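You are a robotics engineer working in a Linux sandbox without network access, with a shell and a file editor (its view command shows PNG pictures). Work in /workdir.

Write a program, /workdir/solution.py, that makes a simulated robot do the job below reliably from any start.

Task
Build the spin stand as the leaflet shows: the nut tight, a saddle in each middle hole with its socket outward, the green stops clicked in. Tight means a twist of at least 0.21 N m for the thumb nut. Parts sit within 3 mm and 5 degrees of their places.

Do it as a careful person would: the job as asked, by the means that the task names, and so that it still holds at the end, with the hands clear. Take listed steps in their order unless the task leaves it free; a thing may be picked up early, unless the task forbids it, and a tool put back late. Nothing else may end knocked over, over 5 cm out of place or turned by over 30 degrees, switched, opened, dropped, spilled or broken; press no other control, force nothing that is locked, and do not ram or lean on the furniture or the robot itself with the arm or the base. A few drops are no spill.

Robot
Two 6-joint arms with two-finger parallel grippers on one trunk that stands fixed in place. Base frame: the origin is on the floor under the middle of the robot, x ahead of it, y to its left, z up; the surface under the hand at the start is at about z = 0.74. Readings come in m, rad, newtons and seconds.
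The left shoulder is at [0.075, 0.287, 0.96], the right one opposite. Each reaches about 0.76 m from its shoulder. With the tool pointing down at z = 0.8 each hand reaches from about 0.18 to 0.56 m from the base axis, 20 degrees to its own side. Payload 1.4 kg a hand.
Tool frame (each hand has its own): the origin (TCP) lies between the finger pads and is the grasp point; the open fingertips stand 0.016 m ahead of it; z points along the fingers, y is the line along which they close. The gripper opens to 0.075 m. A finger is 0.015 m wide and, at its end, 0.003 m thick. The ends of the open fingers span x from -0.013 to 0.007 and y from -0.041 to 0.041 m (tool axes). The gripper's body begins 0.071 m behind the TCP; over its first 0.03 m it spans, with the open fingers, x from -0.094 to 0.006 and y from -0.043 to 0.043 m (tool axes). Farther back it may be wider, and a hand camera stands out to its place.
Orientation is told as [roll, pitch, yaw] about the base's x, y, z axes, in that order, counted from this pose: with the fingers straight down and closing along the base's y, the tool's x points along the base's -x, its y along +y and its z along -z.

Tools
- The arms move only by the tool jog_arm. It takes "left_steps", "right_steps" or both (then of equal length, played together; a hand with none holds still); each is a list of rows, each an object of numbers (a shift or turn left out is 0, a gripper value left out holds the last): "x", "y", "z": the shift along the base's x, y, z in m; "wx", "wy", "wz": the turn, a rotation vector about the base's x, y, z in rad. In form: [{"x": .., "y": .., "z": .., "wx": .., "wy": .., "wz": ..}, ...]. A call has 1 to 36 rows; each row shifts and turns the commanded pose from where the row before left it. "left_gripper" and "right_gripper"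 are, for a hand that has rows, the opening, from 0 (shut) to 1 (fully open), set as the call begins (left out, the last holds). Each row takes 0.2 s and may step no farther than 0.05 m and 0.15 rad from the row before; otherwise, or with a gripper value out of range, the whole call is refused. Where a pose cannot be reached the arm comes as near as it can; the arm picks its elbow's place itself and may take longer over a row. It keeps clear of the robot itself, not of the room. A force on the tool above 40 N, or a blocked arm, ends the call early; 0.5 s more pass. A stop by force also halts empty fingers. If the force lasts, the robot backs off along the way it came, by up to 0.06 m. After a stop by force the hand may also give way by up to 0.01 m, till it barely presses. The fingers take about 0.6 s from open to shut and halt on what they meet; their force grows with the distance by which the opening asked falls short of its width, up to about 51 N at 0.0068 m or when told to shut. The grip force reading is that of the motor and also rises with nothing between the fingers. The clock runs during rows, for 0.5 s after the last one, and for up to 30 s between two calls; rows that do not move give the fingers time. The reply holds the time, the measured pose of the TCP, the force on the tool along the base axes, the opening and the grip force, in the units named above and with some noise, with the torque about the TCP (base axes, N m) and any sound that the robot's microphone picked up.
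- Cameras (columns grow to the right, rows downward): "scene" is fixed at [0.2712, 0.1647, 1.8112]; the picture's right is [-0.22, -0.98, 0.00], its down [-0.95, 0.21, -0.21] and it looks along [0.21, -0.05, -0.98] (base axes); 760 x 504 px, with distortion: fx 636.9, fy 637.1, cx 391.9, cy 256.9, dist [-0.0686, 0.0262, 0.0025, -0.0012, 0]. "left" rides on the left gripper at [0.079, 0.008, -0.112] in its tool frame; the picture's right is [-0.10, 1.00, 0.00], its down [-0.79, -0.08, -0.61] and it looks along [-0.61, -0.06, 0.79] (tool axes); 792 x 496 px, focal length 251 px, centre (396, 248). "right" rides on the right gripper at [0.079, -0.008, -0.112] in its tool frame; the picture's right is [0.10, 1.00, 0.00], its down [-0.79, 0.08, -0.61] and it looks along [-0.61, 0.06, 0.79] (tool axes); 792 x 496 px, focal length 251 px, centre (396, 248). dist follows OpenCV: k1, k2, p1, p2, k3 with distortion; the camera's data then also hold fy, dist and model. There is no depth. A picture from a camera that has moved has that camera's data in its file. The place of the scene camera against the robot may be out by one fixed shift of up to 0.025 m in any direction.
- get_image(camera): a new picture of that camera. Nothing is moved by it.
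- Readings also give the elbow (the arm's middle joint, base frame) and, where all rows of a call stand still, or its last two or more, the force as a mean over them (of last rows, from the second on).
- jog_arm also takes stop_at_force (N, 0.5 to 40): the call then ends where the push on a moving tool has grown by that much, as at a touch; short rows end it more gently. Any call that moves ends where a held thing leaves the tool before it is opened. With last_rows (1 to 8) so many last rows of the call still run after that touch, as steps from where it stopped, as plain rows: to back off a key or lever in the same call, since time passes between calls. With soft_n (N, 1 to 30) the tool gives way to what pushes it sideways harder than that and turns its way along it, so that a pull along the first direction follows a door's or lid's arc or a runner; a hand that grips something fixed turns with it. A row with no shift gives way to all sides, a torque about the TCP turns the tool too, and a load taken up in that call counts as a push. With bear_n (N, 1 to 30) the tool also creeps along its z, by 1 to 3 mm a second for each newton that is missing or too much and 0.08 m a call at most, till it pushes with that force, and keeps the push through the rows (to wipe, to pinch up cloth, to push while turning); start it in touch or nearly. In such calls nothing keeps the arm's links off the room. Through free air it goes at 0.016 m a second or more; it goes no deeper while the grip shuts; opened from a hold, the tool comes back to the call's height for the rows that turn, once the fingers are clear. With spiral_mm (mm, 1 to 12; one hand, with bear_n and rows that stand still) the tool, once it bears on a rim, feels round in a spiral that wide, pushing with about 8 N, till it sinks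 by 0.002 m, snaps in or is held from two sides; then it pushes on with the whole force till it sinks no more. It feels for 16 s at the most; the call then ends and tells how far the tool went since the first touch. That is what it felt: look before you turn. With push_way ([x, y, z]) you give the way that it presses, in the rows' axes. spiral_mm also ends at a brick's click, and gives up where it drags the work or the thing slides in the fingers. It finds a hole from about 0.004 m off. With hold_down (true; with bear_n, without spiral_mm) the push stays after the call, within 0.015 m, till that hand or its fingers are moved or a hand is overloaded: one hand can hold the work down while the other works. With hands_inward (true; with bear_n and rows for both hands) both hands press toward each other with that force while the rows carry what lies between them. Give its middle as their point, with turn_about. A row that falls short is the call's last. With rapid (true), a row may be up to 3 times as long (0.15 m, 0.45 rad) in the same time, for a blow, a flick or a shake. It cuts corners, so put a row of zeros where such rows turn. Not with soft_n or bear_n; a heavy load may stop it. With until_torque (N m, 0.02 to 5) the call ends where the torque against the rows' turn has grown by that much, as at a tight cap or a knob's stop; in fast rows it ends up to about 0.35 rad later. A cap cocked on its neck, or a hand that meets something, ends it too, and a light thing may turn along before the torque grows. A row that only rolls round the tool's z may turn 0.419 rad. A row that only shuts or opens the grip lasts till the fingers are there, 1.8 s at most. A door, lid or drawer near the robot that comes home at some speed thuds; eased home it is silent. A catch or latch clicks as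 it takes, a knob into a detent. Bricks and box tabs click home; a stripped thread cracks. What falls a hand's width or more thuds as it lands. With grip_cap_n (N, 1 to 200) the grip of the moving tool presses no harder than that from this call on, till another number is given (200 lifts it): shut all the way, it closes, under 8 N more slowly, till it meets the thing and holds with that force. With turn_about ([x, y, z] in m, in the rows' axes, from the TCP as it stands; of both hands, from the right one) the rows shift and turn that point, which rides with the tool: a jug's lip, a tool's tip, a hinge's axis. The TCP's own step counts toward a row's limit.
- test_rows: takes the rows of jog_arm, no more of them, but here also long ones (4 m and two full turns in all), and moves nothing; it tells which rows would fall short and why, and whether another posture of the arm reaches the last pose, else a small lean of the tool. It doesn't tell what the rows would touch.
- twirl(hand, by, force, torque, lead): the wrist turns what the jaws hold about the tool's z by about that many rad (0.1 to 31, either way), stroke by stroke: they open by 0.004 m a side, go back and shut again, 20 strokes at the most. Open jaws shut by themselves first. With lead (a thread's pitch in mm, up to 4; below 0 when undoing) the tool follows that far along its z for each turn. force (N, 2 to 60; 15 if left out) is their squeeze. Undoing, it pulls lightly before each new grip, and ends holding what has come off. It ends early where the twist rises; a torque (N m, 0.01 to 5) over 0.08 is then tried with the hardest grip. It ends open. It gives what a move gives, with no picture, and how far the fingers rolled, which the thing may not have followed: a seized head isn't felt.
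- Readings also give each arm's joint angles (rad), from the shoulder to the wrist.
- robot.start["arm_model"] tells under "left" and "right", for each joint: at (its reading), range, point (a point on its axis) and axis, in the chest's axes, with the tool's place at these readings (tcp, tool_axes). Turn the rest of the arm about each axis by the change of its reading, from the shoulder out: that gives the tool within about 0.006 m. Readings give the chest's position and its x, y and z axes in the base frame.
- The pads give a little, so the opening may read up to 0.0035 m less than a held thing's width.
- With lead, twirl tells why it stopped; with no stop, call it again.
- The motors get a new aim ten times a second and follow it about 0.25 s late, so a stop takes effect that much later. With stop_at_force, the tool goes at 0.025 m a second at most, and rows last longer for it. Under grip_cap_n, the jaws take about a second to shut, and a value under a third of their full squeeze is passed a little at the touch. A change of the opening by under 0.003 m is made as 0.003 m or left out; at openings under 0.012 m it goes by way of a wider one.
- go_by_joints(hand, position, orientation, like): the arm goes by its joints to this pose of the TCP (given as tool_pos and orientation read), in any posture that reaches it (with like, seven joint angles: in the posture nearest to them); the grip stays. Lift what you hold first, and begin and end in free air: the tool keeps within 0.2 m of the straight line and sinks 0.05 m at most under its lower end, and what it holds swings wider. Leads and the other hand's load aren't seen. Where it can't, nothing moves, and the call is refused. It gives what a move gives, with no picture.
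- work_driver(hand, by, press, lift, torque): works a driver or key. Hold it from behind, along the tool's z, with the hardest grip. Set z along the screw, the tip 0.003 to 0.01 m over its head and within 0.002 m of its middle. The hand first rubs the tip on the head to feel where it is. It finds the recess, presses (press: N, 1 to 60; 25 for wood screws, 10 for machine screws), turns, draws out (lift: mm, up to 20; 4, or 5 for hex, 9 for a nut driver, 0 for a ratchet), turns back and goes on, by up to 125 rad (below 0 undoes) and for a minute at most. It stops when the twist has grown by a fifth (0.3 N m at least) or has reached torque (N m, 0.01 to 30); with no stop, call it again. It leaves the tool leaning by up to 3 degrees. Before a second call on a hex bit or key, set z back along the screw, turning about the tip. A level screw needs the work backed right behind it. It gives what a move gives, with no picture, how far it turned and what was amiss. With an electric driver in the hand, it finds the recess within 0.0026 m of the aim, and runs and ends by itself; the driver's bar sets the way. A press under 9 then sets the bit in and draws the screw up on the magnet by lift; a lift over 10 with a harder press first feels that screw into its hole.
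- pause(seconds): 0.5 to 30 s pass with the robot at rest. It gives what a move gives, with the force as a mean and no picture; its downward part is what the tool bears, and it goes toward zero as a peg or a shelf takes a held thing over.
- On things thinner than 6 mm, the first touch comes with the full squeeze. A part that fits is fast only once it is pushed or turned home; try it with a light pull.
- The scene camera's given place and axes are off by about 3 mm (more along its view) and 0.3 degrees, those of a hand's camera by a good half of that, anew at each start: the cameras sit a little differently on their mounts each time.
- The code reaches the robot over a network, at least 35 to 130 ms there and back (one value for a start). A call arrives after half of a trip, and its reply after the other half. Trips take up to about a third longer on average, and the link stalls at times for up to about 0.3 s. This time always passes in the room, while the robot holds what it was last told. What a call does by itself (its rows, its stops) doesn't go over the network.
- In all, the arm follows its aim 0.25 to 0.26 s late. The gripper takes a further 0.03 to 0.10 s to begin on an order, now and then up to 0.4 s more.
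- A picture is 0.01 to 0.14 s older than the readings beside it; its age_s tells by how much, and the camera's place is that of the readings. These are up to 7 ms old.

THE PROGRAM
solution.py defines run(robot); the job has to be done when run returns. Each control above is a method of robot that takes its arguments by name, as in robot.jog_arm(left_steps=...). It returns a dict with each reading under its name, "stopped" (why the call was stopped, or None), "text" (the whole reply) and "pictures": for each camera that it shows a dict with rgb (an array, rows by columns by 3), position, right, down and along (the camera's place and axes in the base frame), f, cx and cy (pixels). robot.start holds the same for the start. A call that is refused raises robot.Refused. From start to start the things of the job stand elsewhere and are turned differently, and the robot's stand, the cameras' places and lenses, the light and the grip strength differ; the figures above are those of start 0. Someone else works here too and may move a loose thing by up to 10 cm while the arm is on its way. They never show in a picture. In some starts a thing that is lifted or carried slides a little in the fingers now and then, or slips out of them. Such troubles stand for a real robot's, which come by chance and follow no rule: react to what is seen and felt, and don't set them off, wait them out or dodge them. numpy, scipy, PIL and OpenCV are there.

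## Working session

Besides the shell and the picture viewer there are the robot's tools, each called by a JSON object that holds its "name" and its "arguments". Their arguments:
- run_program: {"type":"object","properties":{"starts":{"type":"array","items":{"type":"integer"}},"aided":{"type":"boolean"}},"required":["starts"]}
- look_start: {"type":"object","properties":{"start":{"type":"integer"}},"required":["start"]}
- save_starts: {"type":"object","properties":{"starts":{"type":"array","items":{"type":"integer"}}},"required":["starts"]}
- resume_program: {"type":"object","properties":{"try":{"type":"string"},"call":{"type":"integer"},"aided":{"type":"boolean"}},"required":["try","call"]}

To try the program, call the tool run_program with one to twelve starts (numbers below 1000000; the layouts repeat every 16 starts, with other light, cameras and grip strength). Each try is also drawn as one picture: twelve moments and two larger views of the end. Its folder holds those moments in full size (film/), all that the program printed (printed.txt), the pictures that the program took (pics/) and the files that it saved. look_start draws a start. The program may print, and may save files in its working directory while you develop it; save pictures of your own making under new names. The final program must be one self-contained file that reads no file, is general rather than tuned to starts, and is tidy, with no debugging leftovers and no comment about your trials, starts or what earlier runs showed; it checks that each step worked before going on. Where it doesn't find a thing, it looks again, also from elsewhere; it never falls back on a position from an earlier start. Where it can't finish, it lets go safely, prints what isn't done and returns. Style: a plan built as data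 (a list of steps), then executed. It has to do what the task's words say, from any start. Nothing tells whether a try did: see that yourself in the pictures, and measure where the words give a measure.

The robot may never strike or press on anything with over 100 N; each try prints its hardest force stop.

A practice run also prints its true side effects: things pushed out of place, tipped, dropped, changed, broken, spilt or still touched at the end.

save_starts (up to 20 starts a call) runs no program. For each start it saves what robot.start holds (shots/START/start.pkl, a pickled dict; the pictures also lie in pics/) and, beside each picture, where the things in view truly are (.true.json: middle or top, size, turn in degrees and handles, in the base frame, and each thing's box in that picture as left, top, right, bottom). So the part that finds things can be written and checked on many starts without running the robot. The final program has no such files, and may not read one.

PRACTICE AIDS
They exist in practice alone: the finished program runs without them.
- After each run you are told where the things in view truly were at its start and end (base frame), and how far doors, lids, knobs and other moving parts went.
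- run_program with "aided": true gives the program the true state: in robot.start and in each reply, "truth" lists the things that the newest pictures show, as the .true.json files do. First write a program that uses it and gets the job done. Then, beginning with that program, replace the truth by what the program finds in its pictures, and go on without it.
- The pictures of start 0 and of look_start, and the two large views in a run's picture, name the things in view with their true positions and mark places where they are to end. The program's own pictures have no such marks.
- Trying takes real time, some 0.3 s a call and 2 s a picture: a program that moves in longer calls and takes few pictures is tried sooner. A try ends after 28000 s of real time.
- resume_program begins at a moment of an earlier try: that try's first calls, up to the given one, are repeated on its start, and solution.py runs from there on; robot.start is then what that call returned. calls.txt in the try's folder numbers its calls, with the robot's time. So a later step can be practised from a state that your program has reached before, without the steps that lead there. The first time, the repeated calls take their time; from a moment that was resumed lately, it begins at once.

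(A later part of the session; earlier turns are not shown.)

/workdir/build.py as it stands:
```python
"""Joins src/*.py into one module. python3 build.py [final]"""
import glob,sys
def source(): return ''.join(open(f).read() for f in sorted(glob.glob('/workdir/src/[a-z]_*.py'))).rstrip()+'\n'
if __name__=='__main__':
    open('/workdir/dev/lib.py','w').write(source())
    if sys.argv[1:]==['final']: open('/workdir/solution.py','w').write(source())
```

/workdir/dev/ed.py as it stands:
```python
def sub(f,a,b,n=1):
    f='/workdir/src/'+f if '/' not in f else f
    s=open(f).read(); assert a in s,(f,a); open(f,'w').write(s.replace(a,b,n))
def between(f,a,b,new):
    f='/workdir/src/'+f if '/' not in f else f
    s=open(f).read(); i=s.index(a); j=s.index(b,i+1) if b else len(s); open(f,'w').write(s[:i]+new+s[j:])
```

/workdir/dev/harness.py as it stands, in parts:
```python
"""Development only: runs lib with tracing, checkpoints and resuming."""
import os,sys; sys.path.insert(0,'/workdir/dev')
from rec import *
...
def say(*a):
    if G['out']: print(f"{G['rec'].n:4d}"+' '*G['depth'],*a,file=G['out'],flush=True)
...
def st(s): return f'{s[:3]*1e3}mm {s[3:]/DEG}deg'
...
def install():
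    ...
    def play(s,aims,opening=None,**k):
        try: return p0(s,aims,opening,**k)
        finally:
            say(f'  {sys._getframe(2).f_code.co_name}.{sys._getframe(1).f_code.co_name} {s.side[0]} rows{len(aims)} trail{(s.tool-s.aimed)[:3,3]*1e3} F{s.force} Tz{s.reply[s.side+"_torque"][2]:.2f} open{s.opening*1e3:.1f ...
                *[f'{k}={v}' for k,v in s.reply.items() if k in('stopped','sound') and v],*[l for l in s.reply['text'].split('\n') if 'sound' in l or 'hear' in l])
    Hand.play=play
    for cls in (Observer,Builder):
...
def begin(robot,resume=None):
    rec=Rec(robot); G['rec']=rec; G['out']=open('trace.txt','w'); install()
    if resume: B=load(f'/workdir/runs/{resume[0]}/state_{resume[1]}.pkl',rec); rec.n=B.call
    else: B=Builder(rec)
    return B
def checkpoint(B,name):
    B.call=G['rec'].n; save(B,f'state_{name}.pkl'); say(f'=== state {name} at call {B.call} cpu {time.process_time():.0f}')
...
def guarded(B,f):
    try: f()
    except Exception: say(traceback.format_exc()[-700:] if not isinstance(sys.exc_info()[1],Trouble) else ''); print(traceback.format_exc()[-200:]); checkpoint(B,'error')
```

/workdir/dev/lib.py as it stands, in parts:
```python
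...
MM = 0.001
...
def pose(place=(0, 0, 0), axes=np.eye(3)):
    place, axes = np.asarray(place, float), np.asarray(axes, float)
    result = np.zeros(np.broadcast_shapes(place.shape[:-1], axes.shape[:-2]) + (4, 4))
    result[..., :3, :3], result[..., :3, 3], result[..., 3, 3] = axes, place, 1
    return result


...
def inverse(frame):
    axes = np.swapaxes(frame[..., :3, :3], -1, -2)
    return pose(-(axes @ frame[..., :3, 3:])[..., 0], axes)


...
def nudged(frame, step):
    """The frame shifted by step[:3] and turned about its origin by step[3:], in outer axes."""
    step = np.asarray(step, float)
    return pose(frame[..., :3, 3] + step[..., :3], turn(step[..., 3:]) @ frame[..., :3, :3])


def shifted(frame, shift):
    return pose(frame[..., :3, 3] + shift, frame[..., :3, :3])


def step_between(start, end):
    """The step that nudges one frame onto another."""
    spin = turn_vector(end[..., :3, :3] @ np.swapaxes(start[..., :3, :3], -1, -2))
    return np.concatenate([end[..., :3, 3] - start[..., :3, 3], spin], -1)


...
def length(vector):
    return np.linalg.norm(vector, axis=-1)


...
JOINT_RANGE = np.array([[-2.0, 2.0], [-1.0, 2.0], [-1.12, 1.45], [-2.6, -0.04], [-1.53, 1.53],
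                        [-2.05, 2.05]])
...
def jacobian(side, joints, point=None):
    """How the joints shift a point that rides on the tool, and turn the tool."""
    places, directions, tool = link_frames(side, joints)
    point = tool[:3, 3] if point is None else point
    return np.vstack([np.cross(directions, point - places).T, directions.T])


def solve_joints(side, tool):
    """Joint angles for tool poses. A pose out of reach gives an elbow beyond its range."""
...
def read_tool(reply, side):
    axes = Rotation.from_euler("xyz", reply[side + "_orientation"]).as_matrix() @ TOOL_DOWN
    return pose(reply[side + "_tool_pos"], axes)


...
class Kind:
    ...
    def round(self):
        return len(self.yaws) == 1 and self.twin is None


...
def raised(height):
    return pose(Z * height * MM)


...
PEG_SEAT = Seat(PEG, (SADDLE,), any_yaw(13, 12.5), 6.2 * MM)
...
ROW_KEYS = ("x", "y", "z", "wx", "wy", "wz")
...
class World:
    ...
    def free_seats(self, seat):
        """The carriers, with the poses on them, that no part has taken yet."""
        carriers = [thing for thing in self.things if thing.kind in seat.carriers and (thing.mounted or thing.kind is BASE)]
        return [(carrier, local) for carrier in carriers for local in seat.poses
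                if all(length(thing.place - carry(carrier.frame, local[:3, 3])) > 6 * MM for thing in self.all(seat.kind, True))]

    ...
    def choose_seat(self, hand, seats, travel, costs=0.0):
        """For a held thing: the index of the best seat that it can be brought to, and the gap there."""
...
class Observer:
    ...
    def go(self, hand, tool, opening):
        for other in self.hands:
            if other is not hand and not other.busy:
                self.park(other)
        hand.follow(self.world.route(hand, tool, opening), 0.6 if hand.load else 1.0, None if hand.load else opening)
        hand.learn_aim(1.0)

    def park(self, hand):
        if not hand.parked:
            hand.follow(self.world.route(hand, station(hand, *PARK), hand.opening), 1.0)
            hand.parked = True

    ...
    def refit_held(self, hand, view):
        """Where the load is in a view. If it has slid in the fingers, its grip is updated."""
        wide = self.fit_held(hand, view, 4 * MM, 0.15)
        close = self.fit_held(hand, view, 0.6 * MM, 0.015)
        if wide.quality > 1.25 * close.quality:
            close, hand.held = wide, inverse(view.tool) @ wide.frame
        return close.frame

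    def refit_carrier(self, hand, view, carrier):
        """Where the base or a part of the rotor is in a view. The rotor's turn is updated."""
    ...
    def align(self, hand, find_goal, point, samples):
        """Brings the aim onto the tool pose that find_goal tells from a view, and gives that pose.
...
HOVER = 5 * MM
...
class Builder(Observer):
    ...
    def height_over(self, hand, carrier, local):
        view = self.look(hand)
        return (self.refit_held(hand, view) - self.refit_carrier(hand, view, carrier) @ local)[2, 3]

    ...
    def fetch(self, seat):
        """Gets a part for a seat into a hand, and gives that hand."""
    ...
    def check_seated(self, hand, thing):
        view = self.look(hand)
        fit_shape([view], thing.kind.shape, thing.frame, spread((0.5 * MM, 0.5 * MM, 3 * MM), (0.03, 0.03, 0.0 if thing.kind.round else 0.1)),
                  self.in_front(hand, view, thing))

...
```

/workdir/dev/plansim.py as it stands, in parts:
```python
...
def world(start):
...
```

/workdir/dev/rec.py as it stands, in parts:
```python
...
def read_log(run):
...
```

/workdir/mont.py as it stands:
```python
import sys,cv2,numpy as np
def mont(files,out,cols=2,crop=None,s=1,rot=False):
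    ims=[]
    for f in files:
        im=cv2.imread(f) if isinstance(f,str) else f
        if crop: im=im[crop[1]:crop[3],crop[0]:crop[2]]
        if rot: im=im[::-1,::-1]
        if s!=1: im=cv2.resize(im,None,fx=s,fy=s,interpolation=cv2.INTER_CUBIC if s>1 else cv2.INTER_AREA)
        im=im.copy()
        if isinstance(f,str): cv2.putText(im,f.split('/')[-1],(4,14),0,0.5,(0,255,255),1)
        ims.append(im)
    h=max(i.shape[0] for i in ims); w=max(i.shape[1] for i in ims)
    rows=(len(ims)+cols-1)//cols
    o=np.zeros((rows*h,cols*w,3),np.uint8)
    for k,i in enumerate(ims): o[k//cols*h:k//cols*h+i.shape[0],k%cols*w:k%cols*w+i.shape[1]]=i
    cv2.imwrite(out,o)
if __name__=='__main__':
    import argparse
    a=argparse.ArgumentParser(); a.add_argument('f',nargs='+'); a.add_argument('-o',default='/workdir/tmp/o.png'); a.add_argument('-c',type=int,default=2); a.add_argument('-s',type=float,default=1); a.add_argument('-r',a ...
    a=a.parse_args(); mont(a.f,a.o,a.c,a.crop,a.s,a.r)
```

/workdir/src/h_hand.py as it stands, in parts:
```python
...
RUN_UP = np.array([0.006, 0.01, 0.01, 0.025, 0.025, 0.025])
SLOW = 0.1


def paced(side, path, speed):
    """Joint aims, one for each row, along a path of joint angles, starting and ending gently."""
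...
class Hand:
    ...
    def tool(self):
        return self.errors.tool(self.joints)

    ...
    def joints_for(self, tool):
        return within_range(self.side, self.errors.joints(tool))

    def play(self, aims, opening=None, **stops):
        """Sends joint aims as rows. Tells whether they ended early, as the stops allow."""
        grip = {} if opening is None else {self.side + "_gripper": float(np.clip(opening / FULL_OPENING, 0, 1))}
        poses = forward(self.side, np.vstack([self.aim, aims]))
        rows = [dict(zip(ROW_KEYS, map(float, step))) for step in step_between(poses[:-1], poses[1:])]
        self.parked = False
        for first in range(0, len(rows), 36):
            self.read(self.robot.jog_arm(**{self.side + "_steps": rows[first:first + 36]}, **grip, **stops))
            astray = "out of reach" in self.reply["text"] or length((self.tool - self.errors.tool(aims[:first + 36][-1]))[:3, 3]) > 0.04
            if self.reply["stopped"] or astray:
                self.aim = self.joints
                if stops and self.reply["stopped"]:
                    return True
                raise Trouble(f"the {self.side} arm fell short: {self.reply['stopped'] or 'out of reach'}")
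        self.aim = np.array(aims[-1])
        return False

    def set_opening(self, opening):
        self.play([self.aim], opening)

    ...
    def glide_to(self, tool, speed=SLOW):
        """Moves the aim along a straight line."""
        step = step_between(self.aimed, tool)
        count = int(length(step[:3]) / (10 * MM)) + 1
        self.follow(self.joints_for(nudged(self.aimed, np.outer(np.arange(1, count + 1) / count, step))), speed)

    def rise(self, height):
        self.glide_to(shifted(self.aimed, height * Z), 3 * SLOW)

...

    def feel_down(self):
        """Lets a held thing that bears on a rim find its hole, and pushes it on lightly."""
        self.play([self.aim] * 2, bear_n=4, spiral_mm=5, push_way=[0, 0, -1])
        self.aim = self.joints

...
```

{"name": "resume_program", "arguments": {"try": "022_start11", "call": 519}}

```text
start 11: the program ran to its end; ended at 1012 s after 15 calls; force stops 0; side effects: cs stop3 is still touched; picture: runs/023_start11/film.png
truly, at the start (base frame, m): bearing ring middle [0.483, -0.165, 0.76], turned -90.0 degrees; ball cage middle [0.553, -0.165, 0.761], turned -90.0 degrees; bearing ring middle [0.483, -0.235, 0.76], turned -90.0 degrees; red hub middle [0.432, 0.327, 0.778], turned 113.0 degrees; silver arm middle [0.622, 0.156, 0.757], turned 95.0 degrees; black arm middle [0.628, -0.208, 0.757], turned -90.0 degrees; clamp disc middle [0.553, -0.235, 0.76], turned -90.0 degrees; yellow saddle middle [0.33, 0.071, 0.749], turned -88.0 degrees; yellow saddle middle [0.438, 0.232, 0.749], turned -50.0 degrees; yellow saddle middle [0.484, 0.108, 0.749], turned 61.0 degrees; yellow saddle middle [0.518, 0.242, 0.749], turned 13.0 degrees; thumb nut middle [0.423, 0.097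, 0.746], turned -69.0 degrees; green stop peg middle [0.395, -0.221, 0.748], turned -10.0 degrees; green stop peg middle [0.399, -0.149, 0.748], turned -77.0 degrees; green stop peg middle [0.569, -0.095, 0.748], turned 105.0 degrees; green stop peg middle [0.485, -0.409, 0.748], turned 57.0 degrees
truly, at the end (base frame, m): bearing ring middle [0.458, -0.04, 0.782], turned 83.0 degrees; ball cage middle [0.459, -0.04, 0.777], turned 77.0 degrees; bearing ring middle [0.459, -0.04, 0.772], turned -58.0 degrees; red hub middle [0.458, -0.04, 0.822], turned 130.0 degrees; silver arm middle [0.458, -0.04, 0.839], turned -141.0 degrees; black arm middle [0.458, -0.039, 0.839], turned -48.0 degrees; clamp disc middle [0.459, -0.04, 0.846], turned 56.0 degrees; yellow saddle middle [0.536, 0.024, 0.844], turned 39.0 degrees; yellow saddle middle [0.381, -0.102, 0.848], turned -139.0 degrees; yellow saddle middle [0.392, 0.035, 0.845], turned 132.0 degrees; yellow saddle middle [0.525, -0.114, 0.844], turned -48.0 degrees; thumb nut middle [0.459, -0.04, 0.854], turned 80.0 degrees; green stop peg middle [0.395, -0.221, 0.748], turned -10.0 degrees; green stop peg middle [0.399, -0.149, 0.748], turned -77.0 degrees; green stop peg middle [0.569, -0.095, 0.748], turned 105.0 degrees; green stop peg middle [0.375, -0.109, 0.867], turned -84.0 degrees
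```

```bash
cd /workdir; cat runs/023_start11/trace.txt | cut -c1-220
```

```text
 520   glide_to.follow r rows3 trail[-0.2 -0.2  1.7] F[-0.1 -1.4  7.7] Tz0.01 open14.0
 520 [ 381.5 -122.1  132.2] y-68 l-54 r-5 set() chest axes: [[1.0, 0.0, 0.0002], [0.0, 1.0, 0.0], [-0.0002, 0.0, 1.0]]
 521   glide_to.follow r rows3 trail[ 0.1 -0.3  3.3] F[-1.9 -1.0  8.7] Tz0.07 open14.0
 521 [ 381.8 -122.2  131.8] y-68 l-54 r-5 set() chest axes: [[1.0, 0.0, 0.0002], [0.0, 1.0, 0.0], [-0.0002, 0.0, 1.0]]
 522   glide_to.follow r rows3 trail[-0.9  0.7  4.8] F[-9.4 -2.0 10.2] Tz0.02 open14.0
 522 [ 380.8 -121.2  131.3] y-69 l-55 r-5 set() chest axes: [[1.0, 0.0, 0.0002], [0.0, 1.0, 0.0001], [-0.0002, -0.0001, 1.0]]
 523   glide_to.follow r rows3 trail[-1.1  1.0  6.3] F[-8.6 -1.9 10.7] Tz0.02 open14.0
 523 [ 380.7 -120.9  130.8] y-69 l-55 r-5 set() chest axes: [[1.0, 0.0, 0.0002], [0.0, 1.0, 0.0001], [-0.0002, -0.0001, 1.0]]
 524   glide_to.follow r rows3 trail[-1.4  1.0  7.8] F[-7.7 -1.9 12.2] Tz0.01 open14.0
 524 [ 380.3 -120.9  130.3] y-69 l-56 r-5 set() chest axes: [[1.0, 0.0, 0.0002], [0.0, 1.0, 0.0001], [-0.0002, -0.0001, 1.0]]
 525   glide_to.follow r rows3 trail[-1.7  1.9  9.6] F[-5.1 -2.7 11.4] Tz0.05 open14.0
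 525 [ 380.0 -120.0  130.1] y-69 l-56 r-5 set() chest axes: [[1.0, 0.0, 0.0003], [0.0, 1.0, 0.0001], [-0.0003, -0.0001, 1.0]]
 526   glide_to.follow r rows3 trail[-1.6  1.5 11.2] F[-4.4 -2.4 12.9] Tz0.03 open14.0
 526 [ 380.1 -120.4  129.7] y-69 l-56 r-6 set() chest axes: [[1.0, 0.0, 0.0003], [0.0, 1.0, 0.0001], [-0.0003, -0.0001, 1.0]]
 527   glide_to.follow r rows3 trail[-1.8  1.5 12.8] F[-6.7 -2.5 13.5] Tz0.05 open14.0
 527 [ 380.0 -120.4  129.3] y-69 l-56 r-6 set() chest axes: [[1.0, 0.0, 0.0003], [0.0, 1.0, 0.0], [-0.0003, 0.0, 1.0]]
 528   glide_to.follow r rows3 trail[-2.0  2.0 14.3] F[-6.9 -2.2 13.6] Tz0.05 open14.0
 528 [ 379.7 -119.9  128.8] y-69 l-57 r-6 set() chest axes: [[1.0, 0.0, 0.0003], [0.0, 1.0, 0.0001], [-0.0003, -0.0001, 1.0]]
 529   glide_to.follow r rows3 trail[-2.3  2.0 14.2] F[-4.7 -2.8 13.2] Tz-0.04 open14.0 heard: snap
 529 [ 379.4 -119.9  126.7] y-69 l-57 r-6 {'heard'} heard: snap
 530 look right hits 35/41 sd0.51 tool [ 379.1 -119.2  129.0] y-69 l-58 r-6 vs model [-0.1  0.1  1.1]
 531   glide_to.follow r rows7 trail[ 0.7 -0.4  1.7] F[ 1.9 -2.4  5.7] Tz0.06 open14.0
 531 [ 379.9 -119.7  129.6] y-69 l-57 r-5
 531 let_go right
 532    let_go.set_opening r rows1 trail[4.0 0.1 0.2] F[-0.4 -2.2  4.7] Tz-0.02 open23.2
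 533    glide_to.follow r rows4 trail[  8.9  -1.7 -14.4] F[ 0.6 -0.6 -3.2] Tz0.02 open23.2
 534 look right hits 41/45 sd0.49 tool [ 388.5 -121.7  137.4] y-69 l-54 r-2 vs model [ 0.6 -0.6 -0.9]
```

```bash
cd /workdir/dev; python3 ov.py 023_start11 530:c 534:c -c 2 -s 500; ls ../runs/023_start11 ../runs/023_start11/film; python3 - <<'EOF'
import sys; sys.path.insert(0,'/workdir/dev')
from rec import *
L=read_log('023_start11')
for e in L:
    if e[1]=='jog_arm' and e[0]>=528: print(e[0],e[3]['time'],e[3]['right_tool_pos'],e[3]['right_orientation'],e[3]['right_force'],e[3]['right_torque'],e[3]['right_joint angles'],repr(e[3].get('heard')), e[3]['stopped'])
EOF
```

```text
../runs/023_start11:
calls.txt
film
film.png
log.pkl
pics
printed.txt
solution.py
trace.txt

../runs/023_start11/film:
00_812s.png
01_812s.png
02_859s.png
03_859s.png
04_905s.png
05_905s.png
06_953s.png
07_953s.png
08_1004s.png
09_1004s.png
10_1012s.png
11_1012s.png
528 1005.4 [0.3759, -0.116, 0.8675] [-0.328, 0.965, -1.506] [-6.9, -2.2, 13.6] [0.0, 0.16, 0.05] [0.087, 0.834, 0.0, 1.621, 1.199, 0.668, 1.168] None None
529 1006.5 [0.3756, -0.116, 0.8654] [-0.333, 0.967, -1.511] [-4.7, -2.8, 13.2] [0.05, 0.2, -0.04] [0.087, 0.841, 0.0, 1.621, 1.196, 0.665, 1.166] 'snap' None
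531 1008.7 [0.3758, -0.1159, 0.8672] [-0.312, 0.972, -1.497] [1.9, -2.4, 5.7] [-0.07, 0.11, 0.06] [0.086, 0.833, 0.0, 1.632, 1.183, 0.66, 1.166] None None
532 1010.0 [0.3791, -0.1154, 0.8657] [-0.269, 0.976, -1.464] [-0.8, -1.9, 4.6] [0.09, 0.03, -0.02] [0.086, 0.831, 0.0, 1.632, 1.159, 0.656, 1.166] None None
533 1011.4 [0.384, -0.1174, 0.876] [-0.189, 0.932, -1.386] [0.6, -0.6, -3.2] [0.11, -0.07, 0.02] [0.087, 0.784, 0.0, 1.621, 1.159, 0.698, 1.178] None None
```

View /workdir/tmp/o.png

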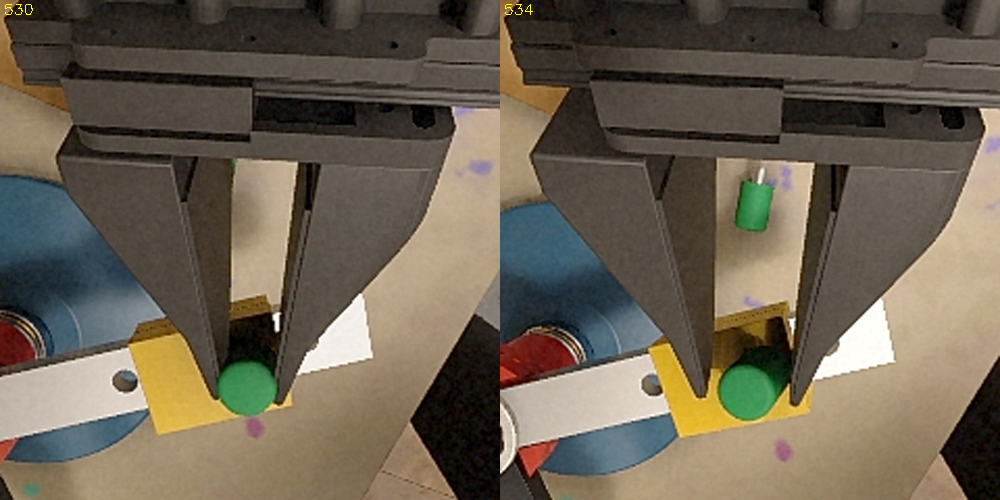

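View /workdir/runs/023_start11/film.png

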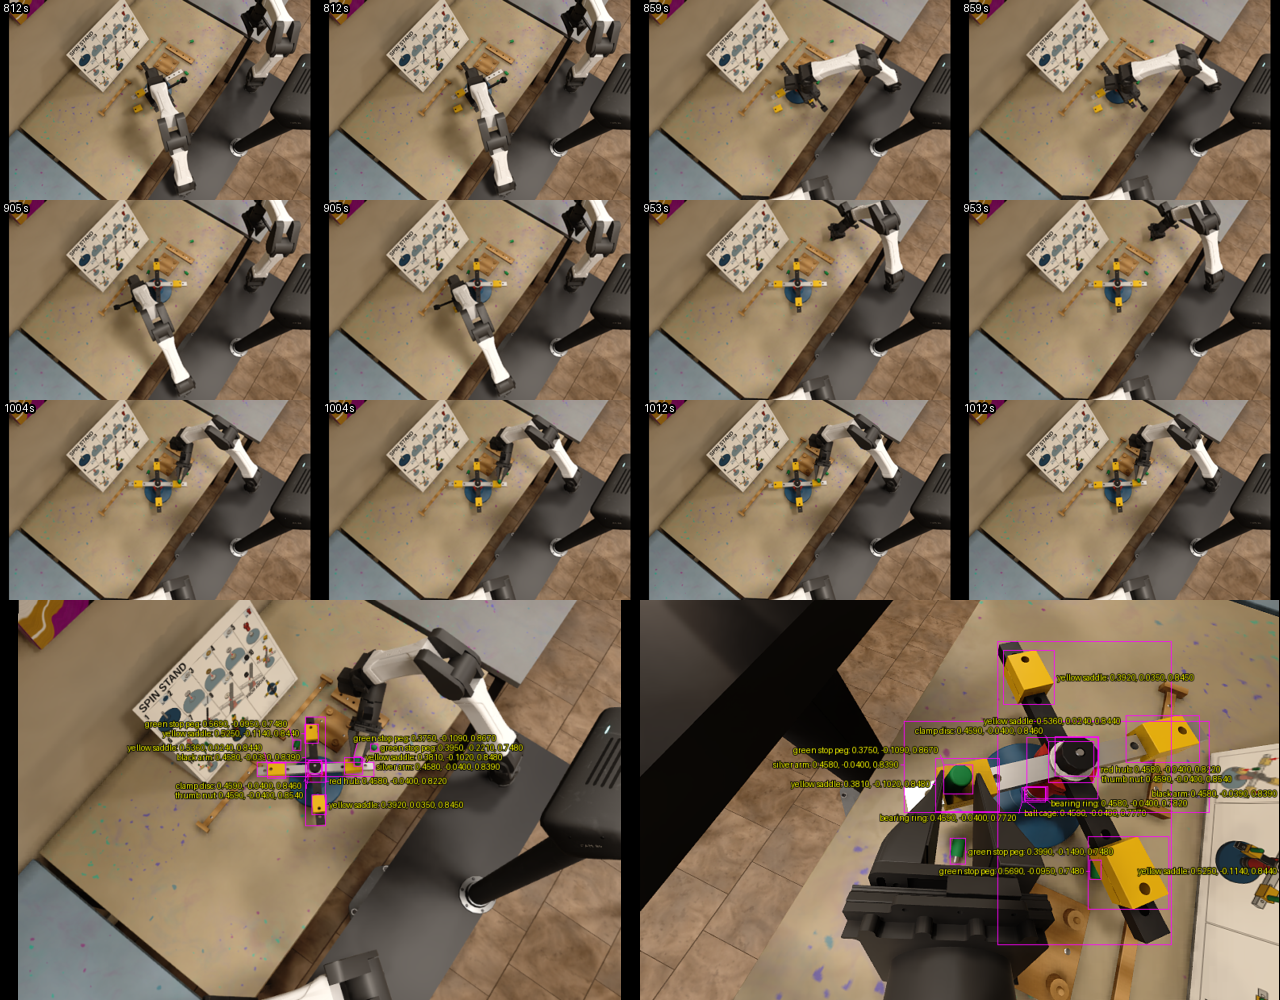

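```bash
cd /workdir/dev; cat > stiff.py <<'EOF'
from tools import *
from rec import *
import sys
for run in sys.argv[1:]:
    L=read_log(run); st=L[0][3]
    cmd={s:read_tool(st,s) for s in ('left','right')}; ok={s:True for s in cmd}; D={s:[] for s in cmd}
    for n,name,kw,r in L[1:]:
        if name!='jog_arm': continue
        for s in cmd:
            if s+'_steps' in kw:
                for row in kw[s+'_steps']: cmd[s]=nudged(cmd[s],[row[k] for k in ROW_KEYS])
                if r['stopped'] or 'bear_n' in kw or 'out of reach' in r['text']: ok[s]=False
                if ok[s]:
                    q=solve_joints(s,read_tool(r,s)); qc=solve_joints(s,cmd[s])
                    tau=jacobian(s,q).T@np.r_[r[s+'_force'],r[s+'_torque']]
                    D[s].append(np.r_[qc-q,tau])
    for s in cmd:
        A=np.array(D[s]); 
        if len(A)<8: continue
        out=[]
        for j in range(6):
            p=np.polyfit(A[:,j],A[:,6+j],1); out.append(f'{p[0]:.1f}(r{np.corrcoef(A[:,j],A[:,6+j])[0,1]:.2f} sd{A[:,j].std():.3f})')
        print(run,s,len(A),*out)
EOF
python3 stiff.py 012_start11 012_start8 009_start8 008_start0
python3 - <<'EOF'
import sys; sys.path.insert(0,'/workdir/dev')
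from tools import *
from rec import *
L=read_log('022_start11')+read_log('023_start11')[1:]
s='right'; cmd=None
for n,name,kw,r in L:
    if name!='jog_arm' or n<514: continue
    q=solve_joints(s,read_tool(r,s))
    if cmd is None: cmd=read_tool(r,s)
    else:
        for row in kw[s+'_steps']: cmd=nudged(cmd,[row[k] for k in ROW_KEYS])
    tau=jacobian(s,q).T@np.r_[r[s+'_force'],r[s+'_torque']]
    print(n,(solve_joints(s,cmd)-q).round(3),tau.round(2))
EOF
```

```text
012_start11 left 46 -41.1(r-0.21 sd0.002) -58.0(r-0.39 sd0.007) 38.4(r0.19 sd0.007) -9.9(r-0.08 sd0.010) -7.5(r-0.46 sd0.009) -4.2(r-0.17 sd0.007)
012_start11 right 90 -7.3(r-0.06 sd0.002) -65.6(r-0.39 sd0.006) 5.2(r0.03 sd0.007) -16.1(r-0.14 sd0.008) -2.4(r-0.14 sd0.007) -0.6(r-0.04 sd0.009)
012_start8 left 46 -4.8(r-0.03 sd0.002) -51.9(r-0.29 sd0.007) -18.6(r-0.10 sd0.008) -4.3(r-0.04 sd0.011) -6.6(r-0.38 sd0.009) 0.1(r0.01 sd0.007)
012_start8 right 93 -10.9(r-0.05 sd0.002) -105.0(r-0.54 sd0.007) 35.2(r0.25 sd0.010) -45.8(r-0.36 sd0.008) -11.1(r-0.57 sd0.010) -5.8(r-0.23 sd0.008)
009_start8 left 27 -15.1(r-0.07 sd0.002) 35.7(r0.27 sd0.007) -16.4(r-0.09 sd0.010) 11.2(r0.08 sd0.011) -3.6(r-0.29 sd0.009) -10.0(r-0.28 sd0.008)
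009_start8 right 60 -10.5(r-0.07 sd0.002) 6.4(r0.05 sd0.008) -25.5(r-0.20 sd0.012) 27.2(r0.19 sd0.010) -1.2(r-0.07 sd0.006) -2.4(r-0.10 sd0.010)
008_start0 left 9 1.8(r0.02 sd0.003) 76.1(r0.53 sd0.004) -182.4(r-0.51 sd0.004) -16.6(r-0.11 sd0.008) 2.1(r0.36 sd0.012) -4.1(r-0.62 sd0.012)
008_start0 right 20 -25.4(r-0.16 sd0.002) 62.7(r0.68 sd0.006) -98.0(r-0.38 sd0.007) 24.5(r0.12 sd0.007) 3.2(r0.21 sd0.007) -3.1(r-0.32 sd0.013)
514 [0. 0. 0. 0. 0. 0.] [ 0.04 -0.41 -0.09  0.18  0.26 -0.  ]
516 [ 0.001 -0.     0.001 -0.01  -0.008  0.001] [ 0.09 -1.16 -0.72  0.13  0.54  0.  ]
517 [ 0.     0.002  0.002 -0.016 -0.011  0.002] [-0.02 -1.52 -0.38  0.56  0.55  0.09]
518 [ 0.021 -0.077  0.083 -0.112 -0.03  -0.015] [-0.71 -1.45 -0.84  0.36  0.61 -0.11]
520 [ 0.022 -0.074  0.083 -0.118 -0.031 -0.018] [-0.42 -2.23 -0.72  0.83  0.87 -0.04]
521 [ 0.022 -0.072  0.087 -0.124 -0.032 -0.019] [ 0.1  -2.33 -0.31  1.2   0.93  0.03]
522 [ 0.021 -0.067  0.08  -0.123 -0.04  -0.017] [ 1.1  -2.2   1.48  2.18  0.62  0.41]
523 [ 0.021 -0.07   0.083 -0.134 -0.047 -0.02 ] [ 0.99 -2.41  1.23  2.13  0.75  0.37]
524 [ 0.022 -0.071  0.085 -0.143 -0.053 -0.024] [ 0.82 -2.96  0.81  2.14  0.99  0.34]
525 [ 0.02  -0.067  0.085 -0.146 -0.056 -0.022] [ 0.13 -2.97  0.2   1.72  0.97  0.29]
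526 [ 0.023 -0.066  0.084 -0.152 -0.064 -0.024] [ 0.08 -3.4  -0.07  1.85  1.29  0.19]
527 [ 0.024 -0.064  0.084 -0.157 -0.069 -0.026] [ 0.49 -3.41  0.44  2.13  1.18  0.33]
528 [ 0.024 -0.067  0.088 -0.168 -0.076 -0.029] [ 0.62 -3.41  0.5   2.17  1.18  0.33]
529 [ 0.024 -0.068  0.088 -0.17  -0.078 -0.03 ] [-0.06 -3.44  0.03  1.92  1.32  0.19]
531 [ 0.022 -0.071  0.08  -0.112 -0.034 -0.026] [-1.05 -1.81 -1.    0.4   0.65 -0.08]
532 [ 0.022 -0.072  0.08  -0.087 -0.038 -0.026] [-0.48 -1.33 -0.26  0.51  0.53  0.09]
533 [ 0.021 -0.08   0.072 -0.012  0.003 -0.013] [-0.28  0.89  0.2  -0.4  -0.38  0.07]
```

```bash
cd /workdir/dev; python3 - <<'EOF'
from ed import *
sub('h_hand.py','''SLOW = 0.1
''','''STIFFNESS = np.array([200, 200, 200, 10, 10, 10])
SLOW = 0.1
''')
sub('h_hand.py','''    def feel_down(self):''','''    def press(self, tool, force):
        """Pushes down at a pose. The soft joints are aimed past it by as much as the force will bend them."""
        joints = self.joints_for(tool)
        joints = joints - force * jacobian(self.side, joints)[2] / STIFFNESS
        joints = np.clip(joints, JOINT_RANGE[:, 0] + 0.03, JOINT_RANGE[:, 1] - 0.03)
        self.play(np.vstack([paced(self.side, [self.aim, joints], 2 * SLOW), joints]))

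    def feel_down(self):''')
sub('h_hand.py','''            astray = "out of reach" in self.reply["text"] or length((self.tool - self.errors.tool(aims[:first + 36][-1]))[:3, 3]) > 0.04
            if self.reply["stopped"] or astray:''','''            if self.reply["stopped"] or "out of reach" in self.reply["text"]:''')
sub('dev/../dev/harness.py'.replace('dev/../dev/','/workdir/dev/'),"""if k in('stopped','sound') and v],*[l for l in s.reply['text'].split('\\n') if 'sound' in l or 'hear' in l])""","""if k in('stopped','heard') and v])""")
EOF
cd ..; python3 build.py; cat > solution.py <<'EOF'
import sys; sys.path.insert(0,'/workdir/dev')
from harness import *
def peg(B,hand):
    seat=PEG_SEAT
    thing,free=hand.load,B.world.free_seats(seat)
    index,gap=B.world.choose_seat(hand,np.array([c.frame@l for c,l in free]),seat.travel)
    carrier,local=free[index]
    above = (6.2*MM + HOVER) * Z
    def goal(view):
        held = inverse(view.tool) @ B.refit_held(hand, view)
        return shifted(B.refit_carrier(hand, view, carrier) @ local, above) @ inverse(held)
    B.go(hand, shifted(carrier.frame @ local, above + 10 * MM * Z) @ inverse(hand.held), hand.opening)
    over = B.align(hand, goal, hand.held[:3, 3], 3)
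    rim=shifted(over,-(HOVER+4*MM)*Z)
    hand.glide_to(rim,SLOW/2); say('PRESS',0,st(step_between(over,hand.tool)))
    for force in (4,8,12,16,20,24):
        hand.press(rim,force); say('PRESS',force,st(step_between(over,hand.tool)),hand.force,hand.reply.get('heard'))
        if hand.reply.get('heard'): break
    hand.press(shifted(over,-(HOVER+8.2*MM)*Z),4); say('PRESS',4,st(step_between(over,hand.tool)),hand.force)
    hand.press(shifted(over,-(HOVER+8.2*MM)*Z),0); say('PRESS',0,st(step_between(over,hand.tool)),hand.force)
    B.height_over(hand,carrier,local)
    thing.frame,thing.mounted=carrier.frame@local@raised(-2),True
    hand.set_opening(34*MM); say('PRESS open',st(step_between(over,hand.tool)))
    hand.load=None
    hand.rise(25*MM); B.check_seated(hand,thing)
def run(robot):
    B=begin(robot,("022_start11",'peg_held'))
    def f():
        peg(B,B.hands[1]); checkpoint(B,14)
        for i in (15,16,17):
            peg(B,B.fetch(PEG_SEAT)); checkpoint(B,i)
        for h in B.hands: B.park(h)
    guarded(B,f)
EOF
```

```text
(no output)
```

{"name": "resume_program", "arguments": {"try": "022_start11", "call": 504}}

```text
start 11: the program ran to its end; ended at 1216 s after 152 calls; force stops 0; side effects: none; picture: runs/024_start11/film.png
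truly, at the start (base frame, m): bearing ring middle [0.483, -0.165, 0.76], turned -90.0 degrees; ball cage middle [0.553, -0.165, 0.761], turned -90.0 degrees; bearing ring middle [0.483, -0.235, 0.76], turned -90.0 degrees; red hub middle [0.432, 0.327, 0.778], turned 113.0 degrees; silver arm middle [0.622, 0.156, 0.757], turned 95.0 degrees; black arm middle [0.628, -0.208, 0.757], turned -90.0 degrees; clamp disc middle [0.553, -0.235, 0.76], turned -90.0 degrees; yellow saddle middle [0.33, 0.071, 0.749], turned -88.0 degrees; yellow saddle middle [0.438, 0.232, 0.749], turned -50.0 degrees; yellow saddle middle [0.484, 0.108, 0.749], turned 61.0 degrees; yellow saddle middle [0.518, 0.242, 0.749], turned 13.0 degrees; thumb nut middle [0.423, 0.097, 0.746], turned -69.0 degrees; green stop peg middle [0.395, -0.221, 0.748], turned -10.0 degrees; green stop peg middle [0.399, -0.149, 0.748], turned -77.0 degrees; green stop peg middle [0.569, -0.095, 0.748], turned 105.0 degrees; green stop peg middle [0.485, -0.409, 0.748], turned 57.0 degrees
truly, at the end (base frame, m): ball cage middle [0.458, -0.04, 0.777], turned 75.0 degrees; bearing ring middle [0.458, -0.04, 0.772], turned -59.0 degrees; red hub middle [0.458, -0.04, 0.822], turned 95.0 degrees; silver arm middle [0.458, -0.04, 0.839], turned -177.0 degrees; black arm middle [0.458, -0.04, 0.839], turned -84.0 degrees; clamp disc middle [0.458, -0.04, 0.846], turned 21.0 degrees; yellow saddle middle [0.557, -0.033, 0.844], turned 3.0 degrees; yellow saddle middle [0.358, -0.046, 0.844], turned -176.0 degrees; yellow saddle middle [0.446, 0.059, 0.844], turned 97.0 degrees; yellow saddle middle [0.469, -0.139, 0.844], turned -84.0 degrees; thumb nut middle [0.458, -0.04, 0.854], turned 45.0 degrees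; green stop peg middle [0.47, -0.151, 0.861], turned -128.0 degrees; green stop peg middle [0.57, -0.033, 0.861], turned -111.0 degrees; green stop peg middle [0.445, 0.072, 0.861], turned 172.0 degrees; green stop peg middle [0.345, -0.047, 0.861], turned -119.0 degrees
```

```bash
cd /workdir; grep -E "PRESS|TROUBLE|take \[|turn_rotor|lay_aside|check_seated .*q0|Error|stopped" runs/024_start11/trace.txt | cut -c1-170
```

```text
 518 PRESS 0 [-0.3  0.4 -6.9]mm [ 0.3  0.5 -0.1]deg
 519 PRESS 4 [ -0.0  -0.7 -10.5]mm [-0.1  0.4 -0.2]deg [-0.3  0.7  6.4] None
 520 PRESS 8 [  0.4  -0.9 -13.1]mm [-0.3  0.1 -0.4]deg [2.3 0.1 8.2] None
 521 PRESS 12 [  0.4  -1.2 -15.5]mm [-0.9  0.2 -0.1]deg [-4.4  0.5 14.6] None
 522 PRESS 16 [  0.7  -1.7 -19.5]mm [-1.6 -0.4  0.2]deg [-2.0  0.0 16.1] snap
 523 PRESS 4 [  0.0  -0.5 -16.3]mm [-0.7  0.2 -0.1]deg [-0.2  0.0  5.2]
 524 PRESS 0 [ -0.0   0.3 -14.1]mm [ 0.0  0.4 -0.4]deg [ 2.1 -1.3  0.3]
 526 PRESS open [ -0.2  -0.0 -13.9]mm [ 0.0  0.5 -0.4]deg
 528    fit check_seated green stop q0.85 n50 d[0.2 0.3 1.1]mm [-1.7  0.6  0.2]deg
 528  take [right green stop@[ 417 -227    8] [ 392.6 -222.3   18.7] y-10 l36 r-6 open28 turn0 c1.3]
 554 PRESS 0 [ 0.5 -0.5 -7.0]mm [-0.2 -0.3 -0.1]deg
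 555 PRESS 4 [  0.6  -1.1 -11.2]mm [ 0.1  0.3 -0.3]deg [-7.5  1.3  6.7] None
 556 PRESS 8 [  0.6  -0.8 -14.8]mm [-0.1  0.5 -0.4]deg [ 5.0 -0.8  8.9] None
 557 PRESS 12 [  0.3  -1.9 -20.6]mm [-0.7  0.8 -0.3]deg [-4.5  0.8 11.9] snap
 558 PRESS 4 [  1.3  -1.3 -17.5]mm [-0.2  0.7 -0.3]deg [-7.4  1.1  5.1]
 559 PRESS 0 [  0.5   0.7 -14.4]mm [ 0.5  0.4 -0.4]deg [ 3.5 -0.8 -0.7]
 561 PRESS open [  0.8  -0.4 -14.9]mm [ 0.3  0.5 -0.5]deg
 563    fit check_seated green stop q0.82 n54 d[0.4 0.1 0.4]mm [-1.0 -0.1 -0.4]deg
 563  turn_rotor -0.5236
 572     turn_rotor.set_opening l rows1 trail[-0.6  0.1  0.4] F[0.1 0.2 2.8] Tz0.04 open24.0
 573     turn_rotor.follow l rows14 trail[ 2.8 -1.6  1.2] F[-5.1  0.5  0.2] Tz0.04 open24.0
 574     turn_rotor.set_opening l rows1 trail[ 2.3 -0.9  0.9] F[-3.0  0.0  1.2] Tz0.06 open34.4
 576  take [right green stop@[572 -83   8] [ 578.4 -106.5   19.3] y106 l32 r-6 open28 turn0 c3.0]
 596 PRESS 0 [ 0.9  0.6 -4.0]mm [ 0.7 -1.6 -0.1]deg
 597 PRESS 4 [ 0.7  1.0 -8.4]mm [ 0.9 -1.5 -0.2]deg [-1.8 -2.1  6.2] None
 598 PRESS 8 [  0.3   0.7 -12.1]mm [ 0.8 -1.3 -0.2]deg [-1.7 -4.1 10.6] None
 599 PRESS 12 [ -0.2   0.6 -14.5]mm [ 0.6 -1.1 -0.2]deg [-1.6 -2.7 14.5] None
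 600 PRESS 16 [ -1.2   0.3 -19.9]mm [ 0.3 -0.1 -0.1]deg [-0.3  4.5 19.2] snap
 601 PRESS 4 [  0.1   1.2 -14.1]mm [ 0.1 -0.8 -0.1]deg [-0.7 -2.0  5.1]
 602 PRESS 0 [  1.1   1.1 -10.9]mm [ 0.2 -1.9 -0.2]deg [ 1.6  8.3 -0.4]
 604 PRESS open [  0.7  -0.5 -13.0]mm [-0.0 -1.8 -0.3]deg
 606    fit check_seated green stop q0.84 n53 d[ 0.1 -0.3  1.8]mm [ 1.2 -0.1  0.4]deg
 606  lay_aside [right green stop@[ 410 -167    8] [ 405.1 -150.5   19.1] y-77 l-8 r6 open28 turn0 c2.8]
 606   take [right green stop@[ 410 -167    8] [ 405.1 -150.5   19.1] y-77 l-8 r6 open28 turn0 c2.8]
 626  take [right green stop@[ 369 -434    8] [ 357.4 -456.1   18.3] y60 l40 r6 open28 turn0 c2.2]
 646 PRESS 0 [ 0.3 -0.1 -6.2]mm [-0.3 -0.2 -0.3]deg
 647 PRESS 4 [  0.6  -0.1 -11.6]mm [-0.5  0.0 -0.3]deg [-0.7  0.2  6.2] None
 648 PRESS 8 [  0.5  -0.7 -15.4]mm [-0.5  0.6 -0.4]deg [ 3.5  0.2 10.4] None
 649 PRESS 12 [ -0.0  -1.8 -21.3]mm [-1.3  1.2 -0.7]deg [ 1.7  0.9 15.4] snap
 650 PRESS 4 [  0.6   0.1 -17.3]mm [-0.3  0.4 -0.5]deg [ 2.7 -0.2  4.8]
 651 PRESS 0 [  1.1  -0.1 -14.2]mm [-0.1  0.3 -0.6]deg [2.0 0.4 0.2]
 653 PRESS open [  1.0  -0.3 -14.6]mm [-0.1  0.4 -0.6]deg
 655    fit check_seated green stop q0.83 n37 d[-0.2  0.1  0.1]mm [-1.0 -0.0 -0.5]deg
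```

```bash
cd /workdir/dev; (python3 plansim.py 0 1 2 3 4 5 6 7 > ../tmp/p0.txt &  python3 plansim.py 8 9 10 11 12 13 14 15 > ../tmp/p1.txt; wait); cat ../tmp/p0.txt ../tmp/p1.txt
```

```text
0 [0.46 0.06] 8s screw160 | ASIDE green [ 0.4  -0.08]>[0.42 0.3 ] l c3.9 [y-133 l-24 r6]
1 [0.46 0.16] 12s screw160 | T-120 | T-30 | T30 | ASIDE green [0.34 0.16]>[ 0.33 -0.06] r c3.5 [y164 l-8 r-6] | ASIDE green [ 0.66 -0.2 ]>[ 0.3 -0. ] r c10.5 [y11 l32 r0]
2 [0.46 0.16] 13s T-60 | screw148 | T120 | T-30 | ASIDE green [0.58 0.15]>[0.48 0.42] l c17.5 [y-84 l52 r0] | T30 | ASIDE green [0.57 0.1 ]>[ 0.33 -0.06] r c15.9 [y53 l44 r-0] | T30
3 [0.46 0.06] 8s T60 | screw160 | T-60 | T-30
4 [0.46 0.11] 8s screw160 | T-60 | T-30 | ASIDE green [0.29 0.11]>[ 0.3  -0.09] r c3.0 [y134 l-16 r-6]
5 [0.51 0.11] 12s black arm: NONE [ 0.711 -0.069  0.74 ] | screw96 | T-150 | T30 | ASIDE green [ 0.43 -0.24]>[ 0.45 -0.3 ] r c2.6 [y61 l-0 r-6] | ASIDE green [ 0.4  -0.08]>[ 0.3  -0.15] r c2.7 [y-6 l-0 r6]
6 [0.46 0.11] 8s screw160 | ASIDE green [ 0.67 -0.  ]>[0.51 0.36] l c14.9 [y-19 l52 r6]
7 [0.46 0.06] 12s ASIDE silver [0.67 0.26]>[0.45 0.54] l c4.7 [y119 l-28 r-7] | screw160 | T60 | ASIDE green [ 0.39 -0.14]>[ 0.51 -0.33] r c2.6 [y29 l0 r6] | ASIDE green [0.58 0.05]>[0.42 0.48] l c10.3 [y-96 l48 r6]
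8 [0.46 0.01] 11s screw140 | ASIDE green [ 0.36 -0.39]>[ 0.36 -0.54] r c2.6 [y-50 l-0 r-6] | ASIDE green [ 0.7  -0.24]>[0.33 0.24] r c16.7 [y55 l52 r-6]
9 [0.51 0.11] 15s ASIDE black [ 0.68 -0.13]>[0.3  0.09] r c4.6 [y-94 l13 r26] | screw156 | T-30 | T-30 | T-30 | ASIDE green [ 0.56 -0.24]>[ 0.36 -0.15] r c2.7 [y-64 l8 r6] | T30 | ASIDE green [0.47 0.  ]>[0.3 0. ] r c3.7 [y-42 l0 r18]
10 [0.46 0.06] 15s screw160 | ASIDE green [ 0.4  -0.12]>[ 0.48 -0.48] r c2.6 [y-13 l0 r6] | ASIDE green [ 0.42 -0.3 ]>[ 0.45 -0.45] r c2.6 [y-27 l0 r-6] | ASIDE green [ 0.35 -0.08]>[0.48 0.51] l c2.6 [y36 l4 r-6]
11 [ 0.46 -0.04] 10s screw160 | T-60 | T-90 | ASIDE green [ 0.4  -0.22]>[0.3  0.12] r c2.6 [y-10 l0 r-6] | T-30 | ASIDE green [ 0.57 -0.1 ]>[ 0.39 -0.48] r c3.8 [y-87 l-20 r6]
12 [0.51 0.01] 10s screw116 | T90 | ASIDE green [ 0.37 -0.27]>[ 0.36 -0.18] r c2.6 [y-19 l-0 r-6] | T60
13 [0.46 0.16] 10s ASIDE silver [0.68 0.27]>[0.45 0.51] l c8.6 [y-64 l48 r7] | screw148 | T120 | ASIDE green [0.56 0.09]>[ 0.51 -0.51] r c15.3 [y67 l40 r0] | ASIDE green [0.69 0.01]>[0.45 0.54] l c13.5 [y-43 l52 r6]
14 [0.46 0.06] 11s screw160 | T-30 | T60 | ASIDE saddle [0.58 0.06]>[0.51 0.45] l c2.4 [y-34 l24 r0] | ASIDE green [ 0.66 -0.22]>[ 0.3  -0.09] r c8.6 [y-29 l32 r6]
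15 [0.46 0.06] 8s T30 | screw156 | T-120 | ASIDE green [ 0.48 -0.25]>[ 0.3  -0.18] r c2.6 [y-44 l-0 r-6] | ASIDE green [ 0.69 -0.15]>[ 0.3  -0.09] r c7.7 [y43 l44 r-6]
```

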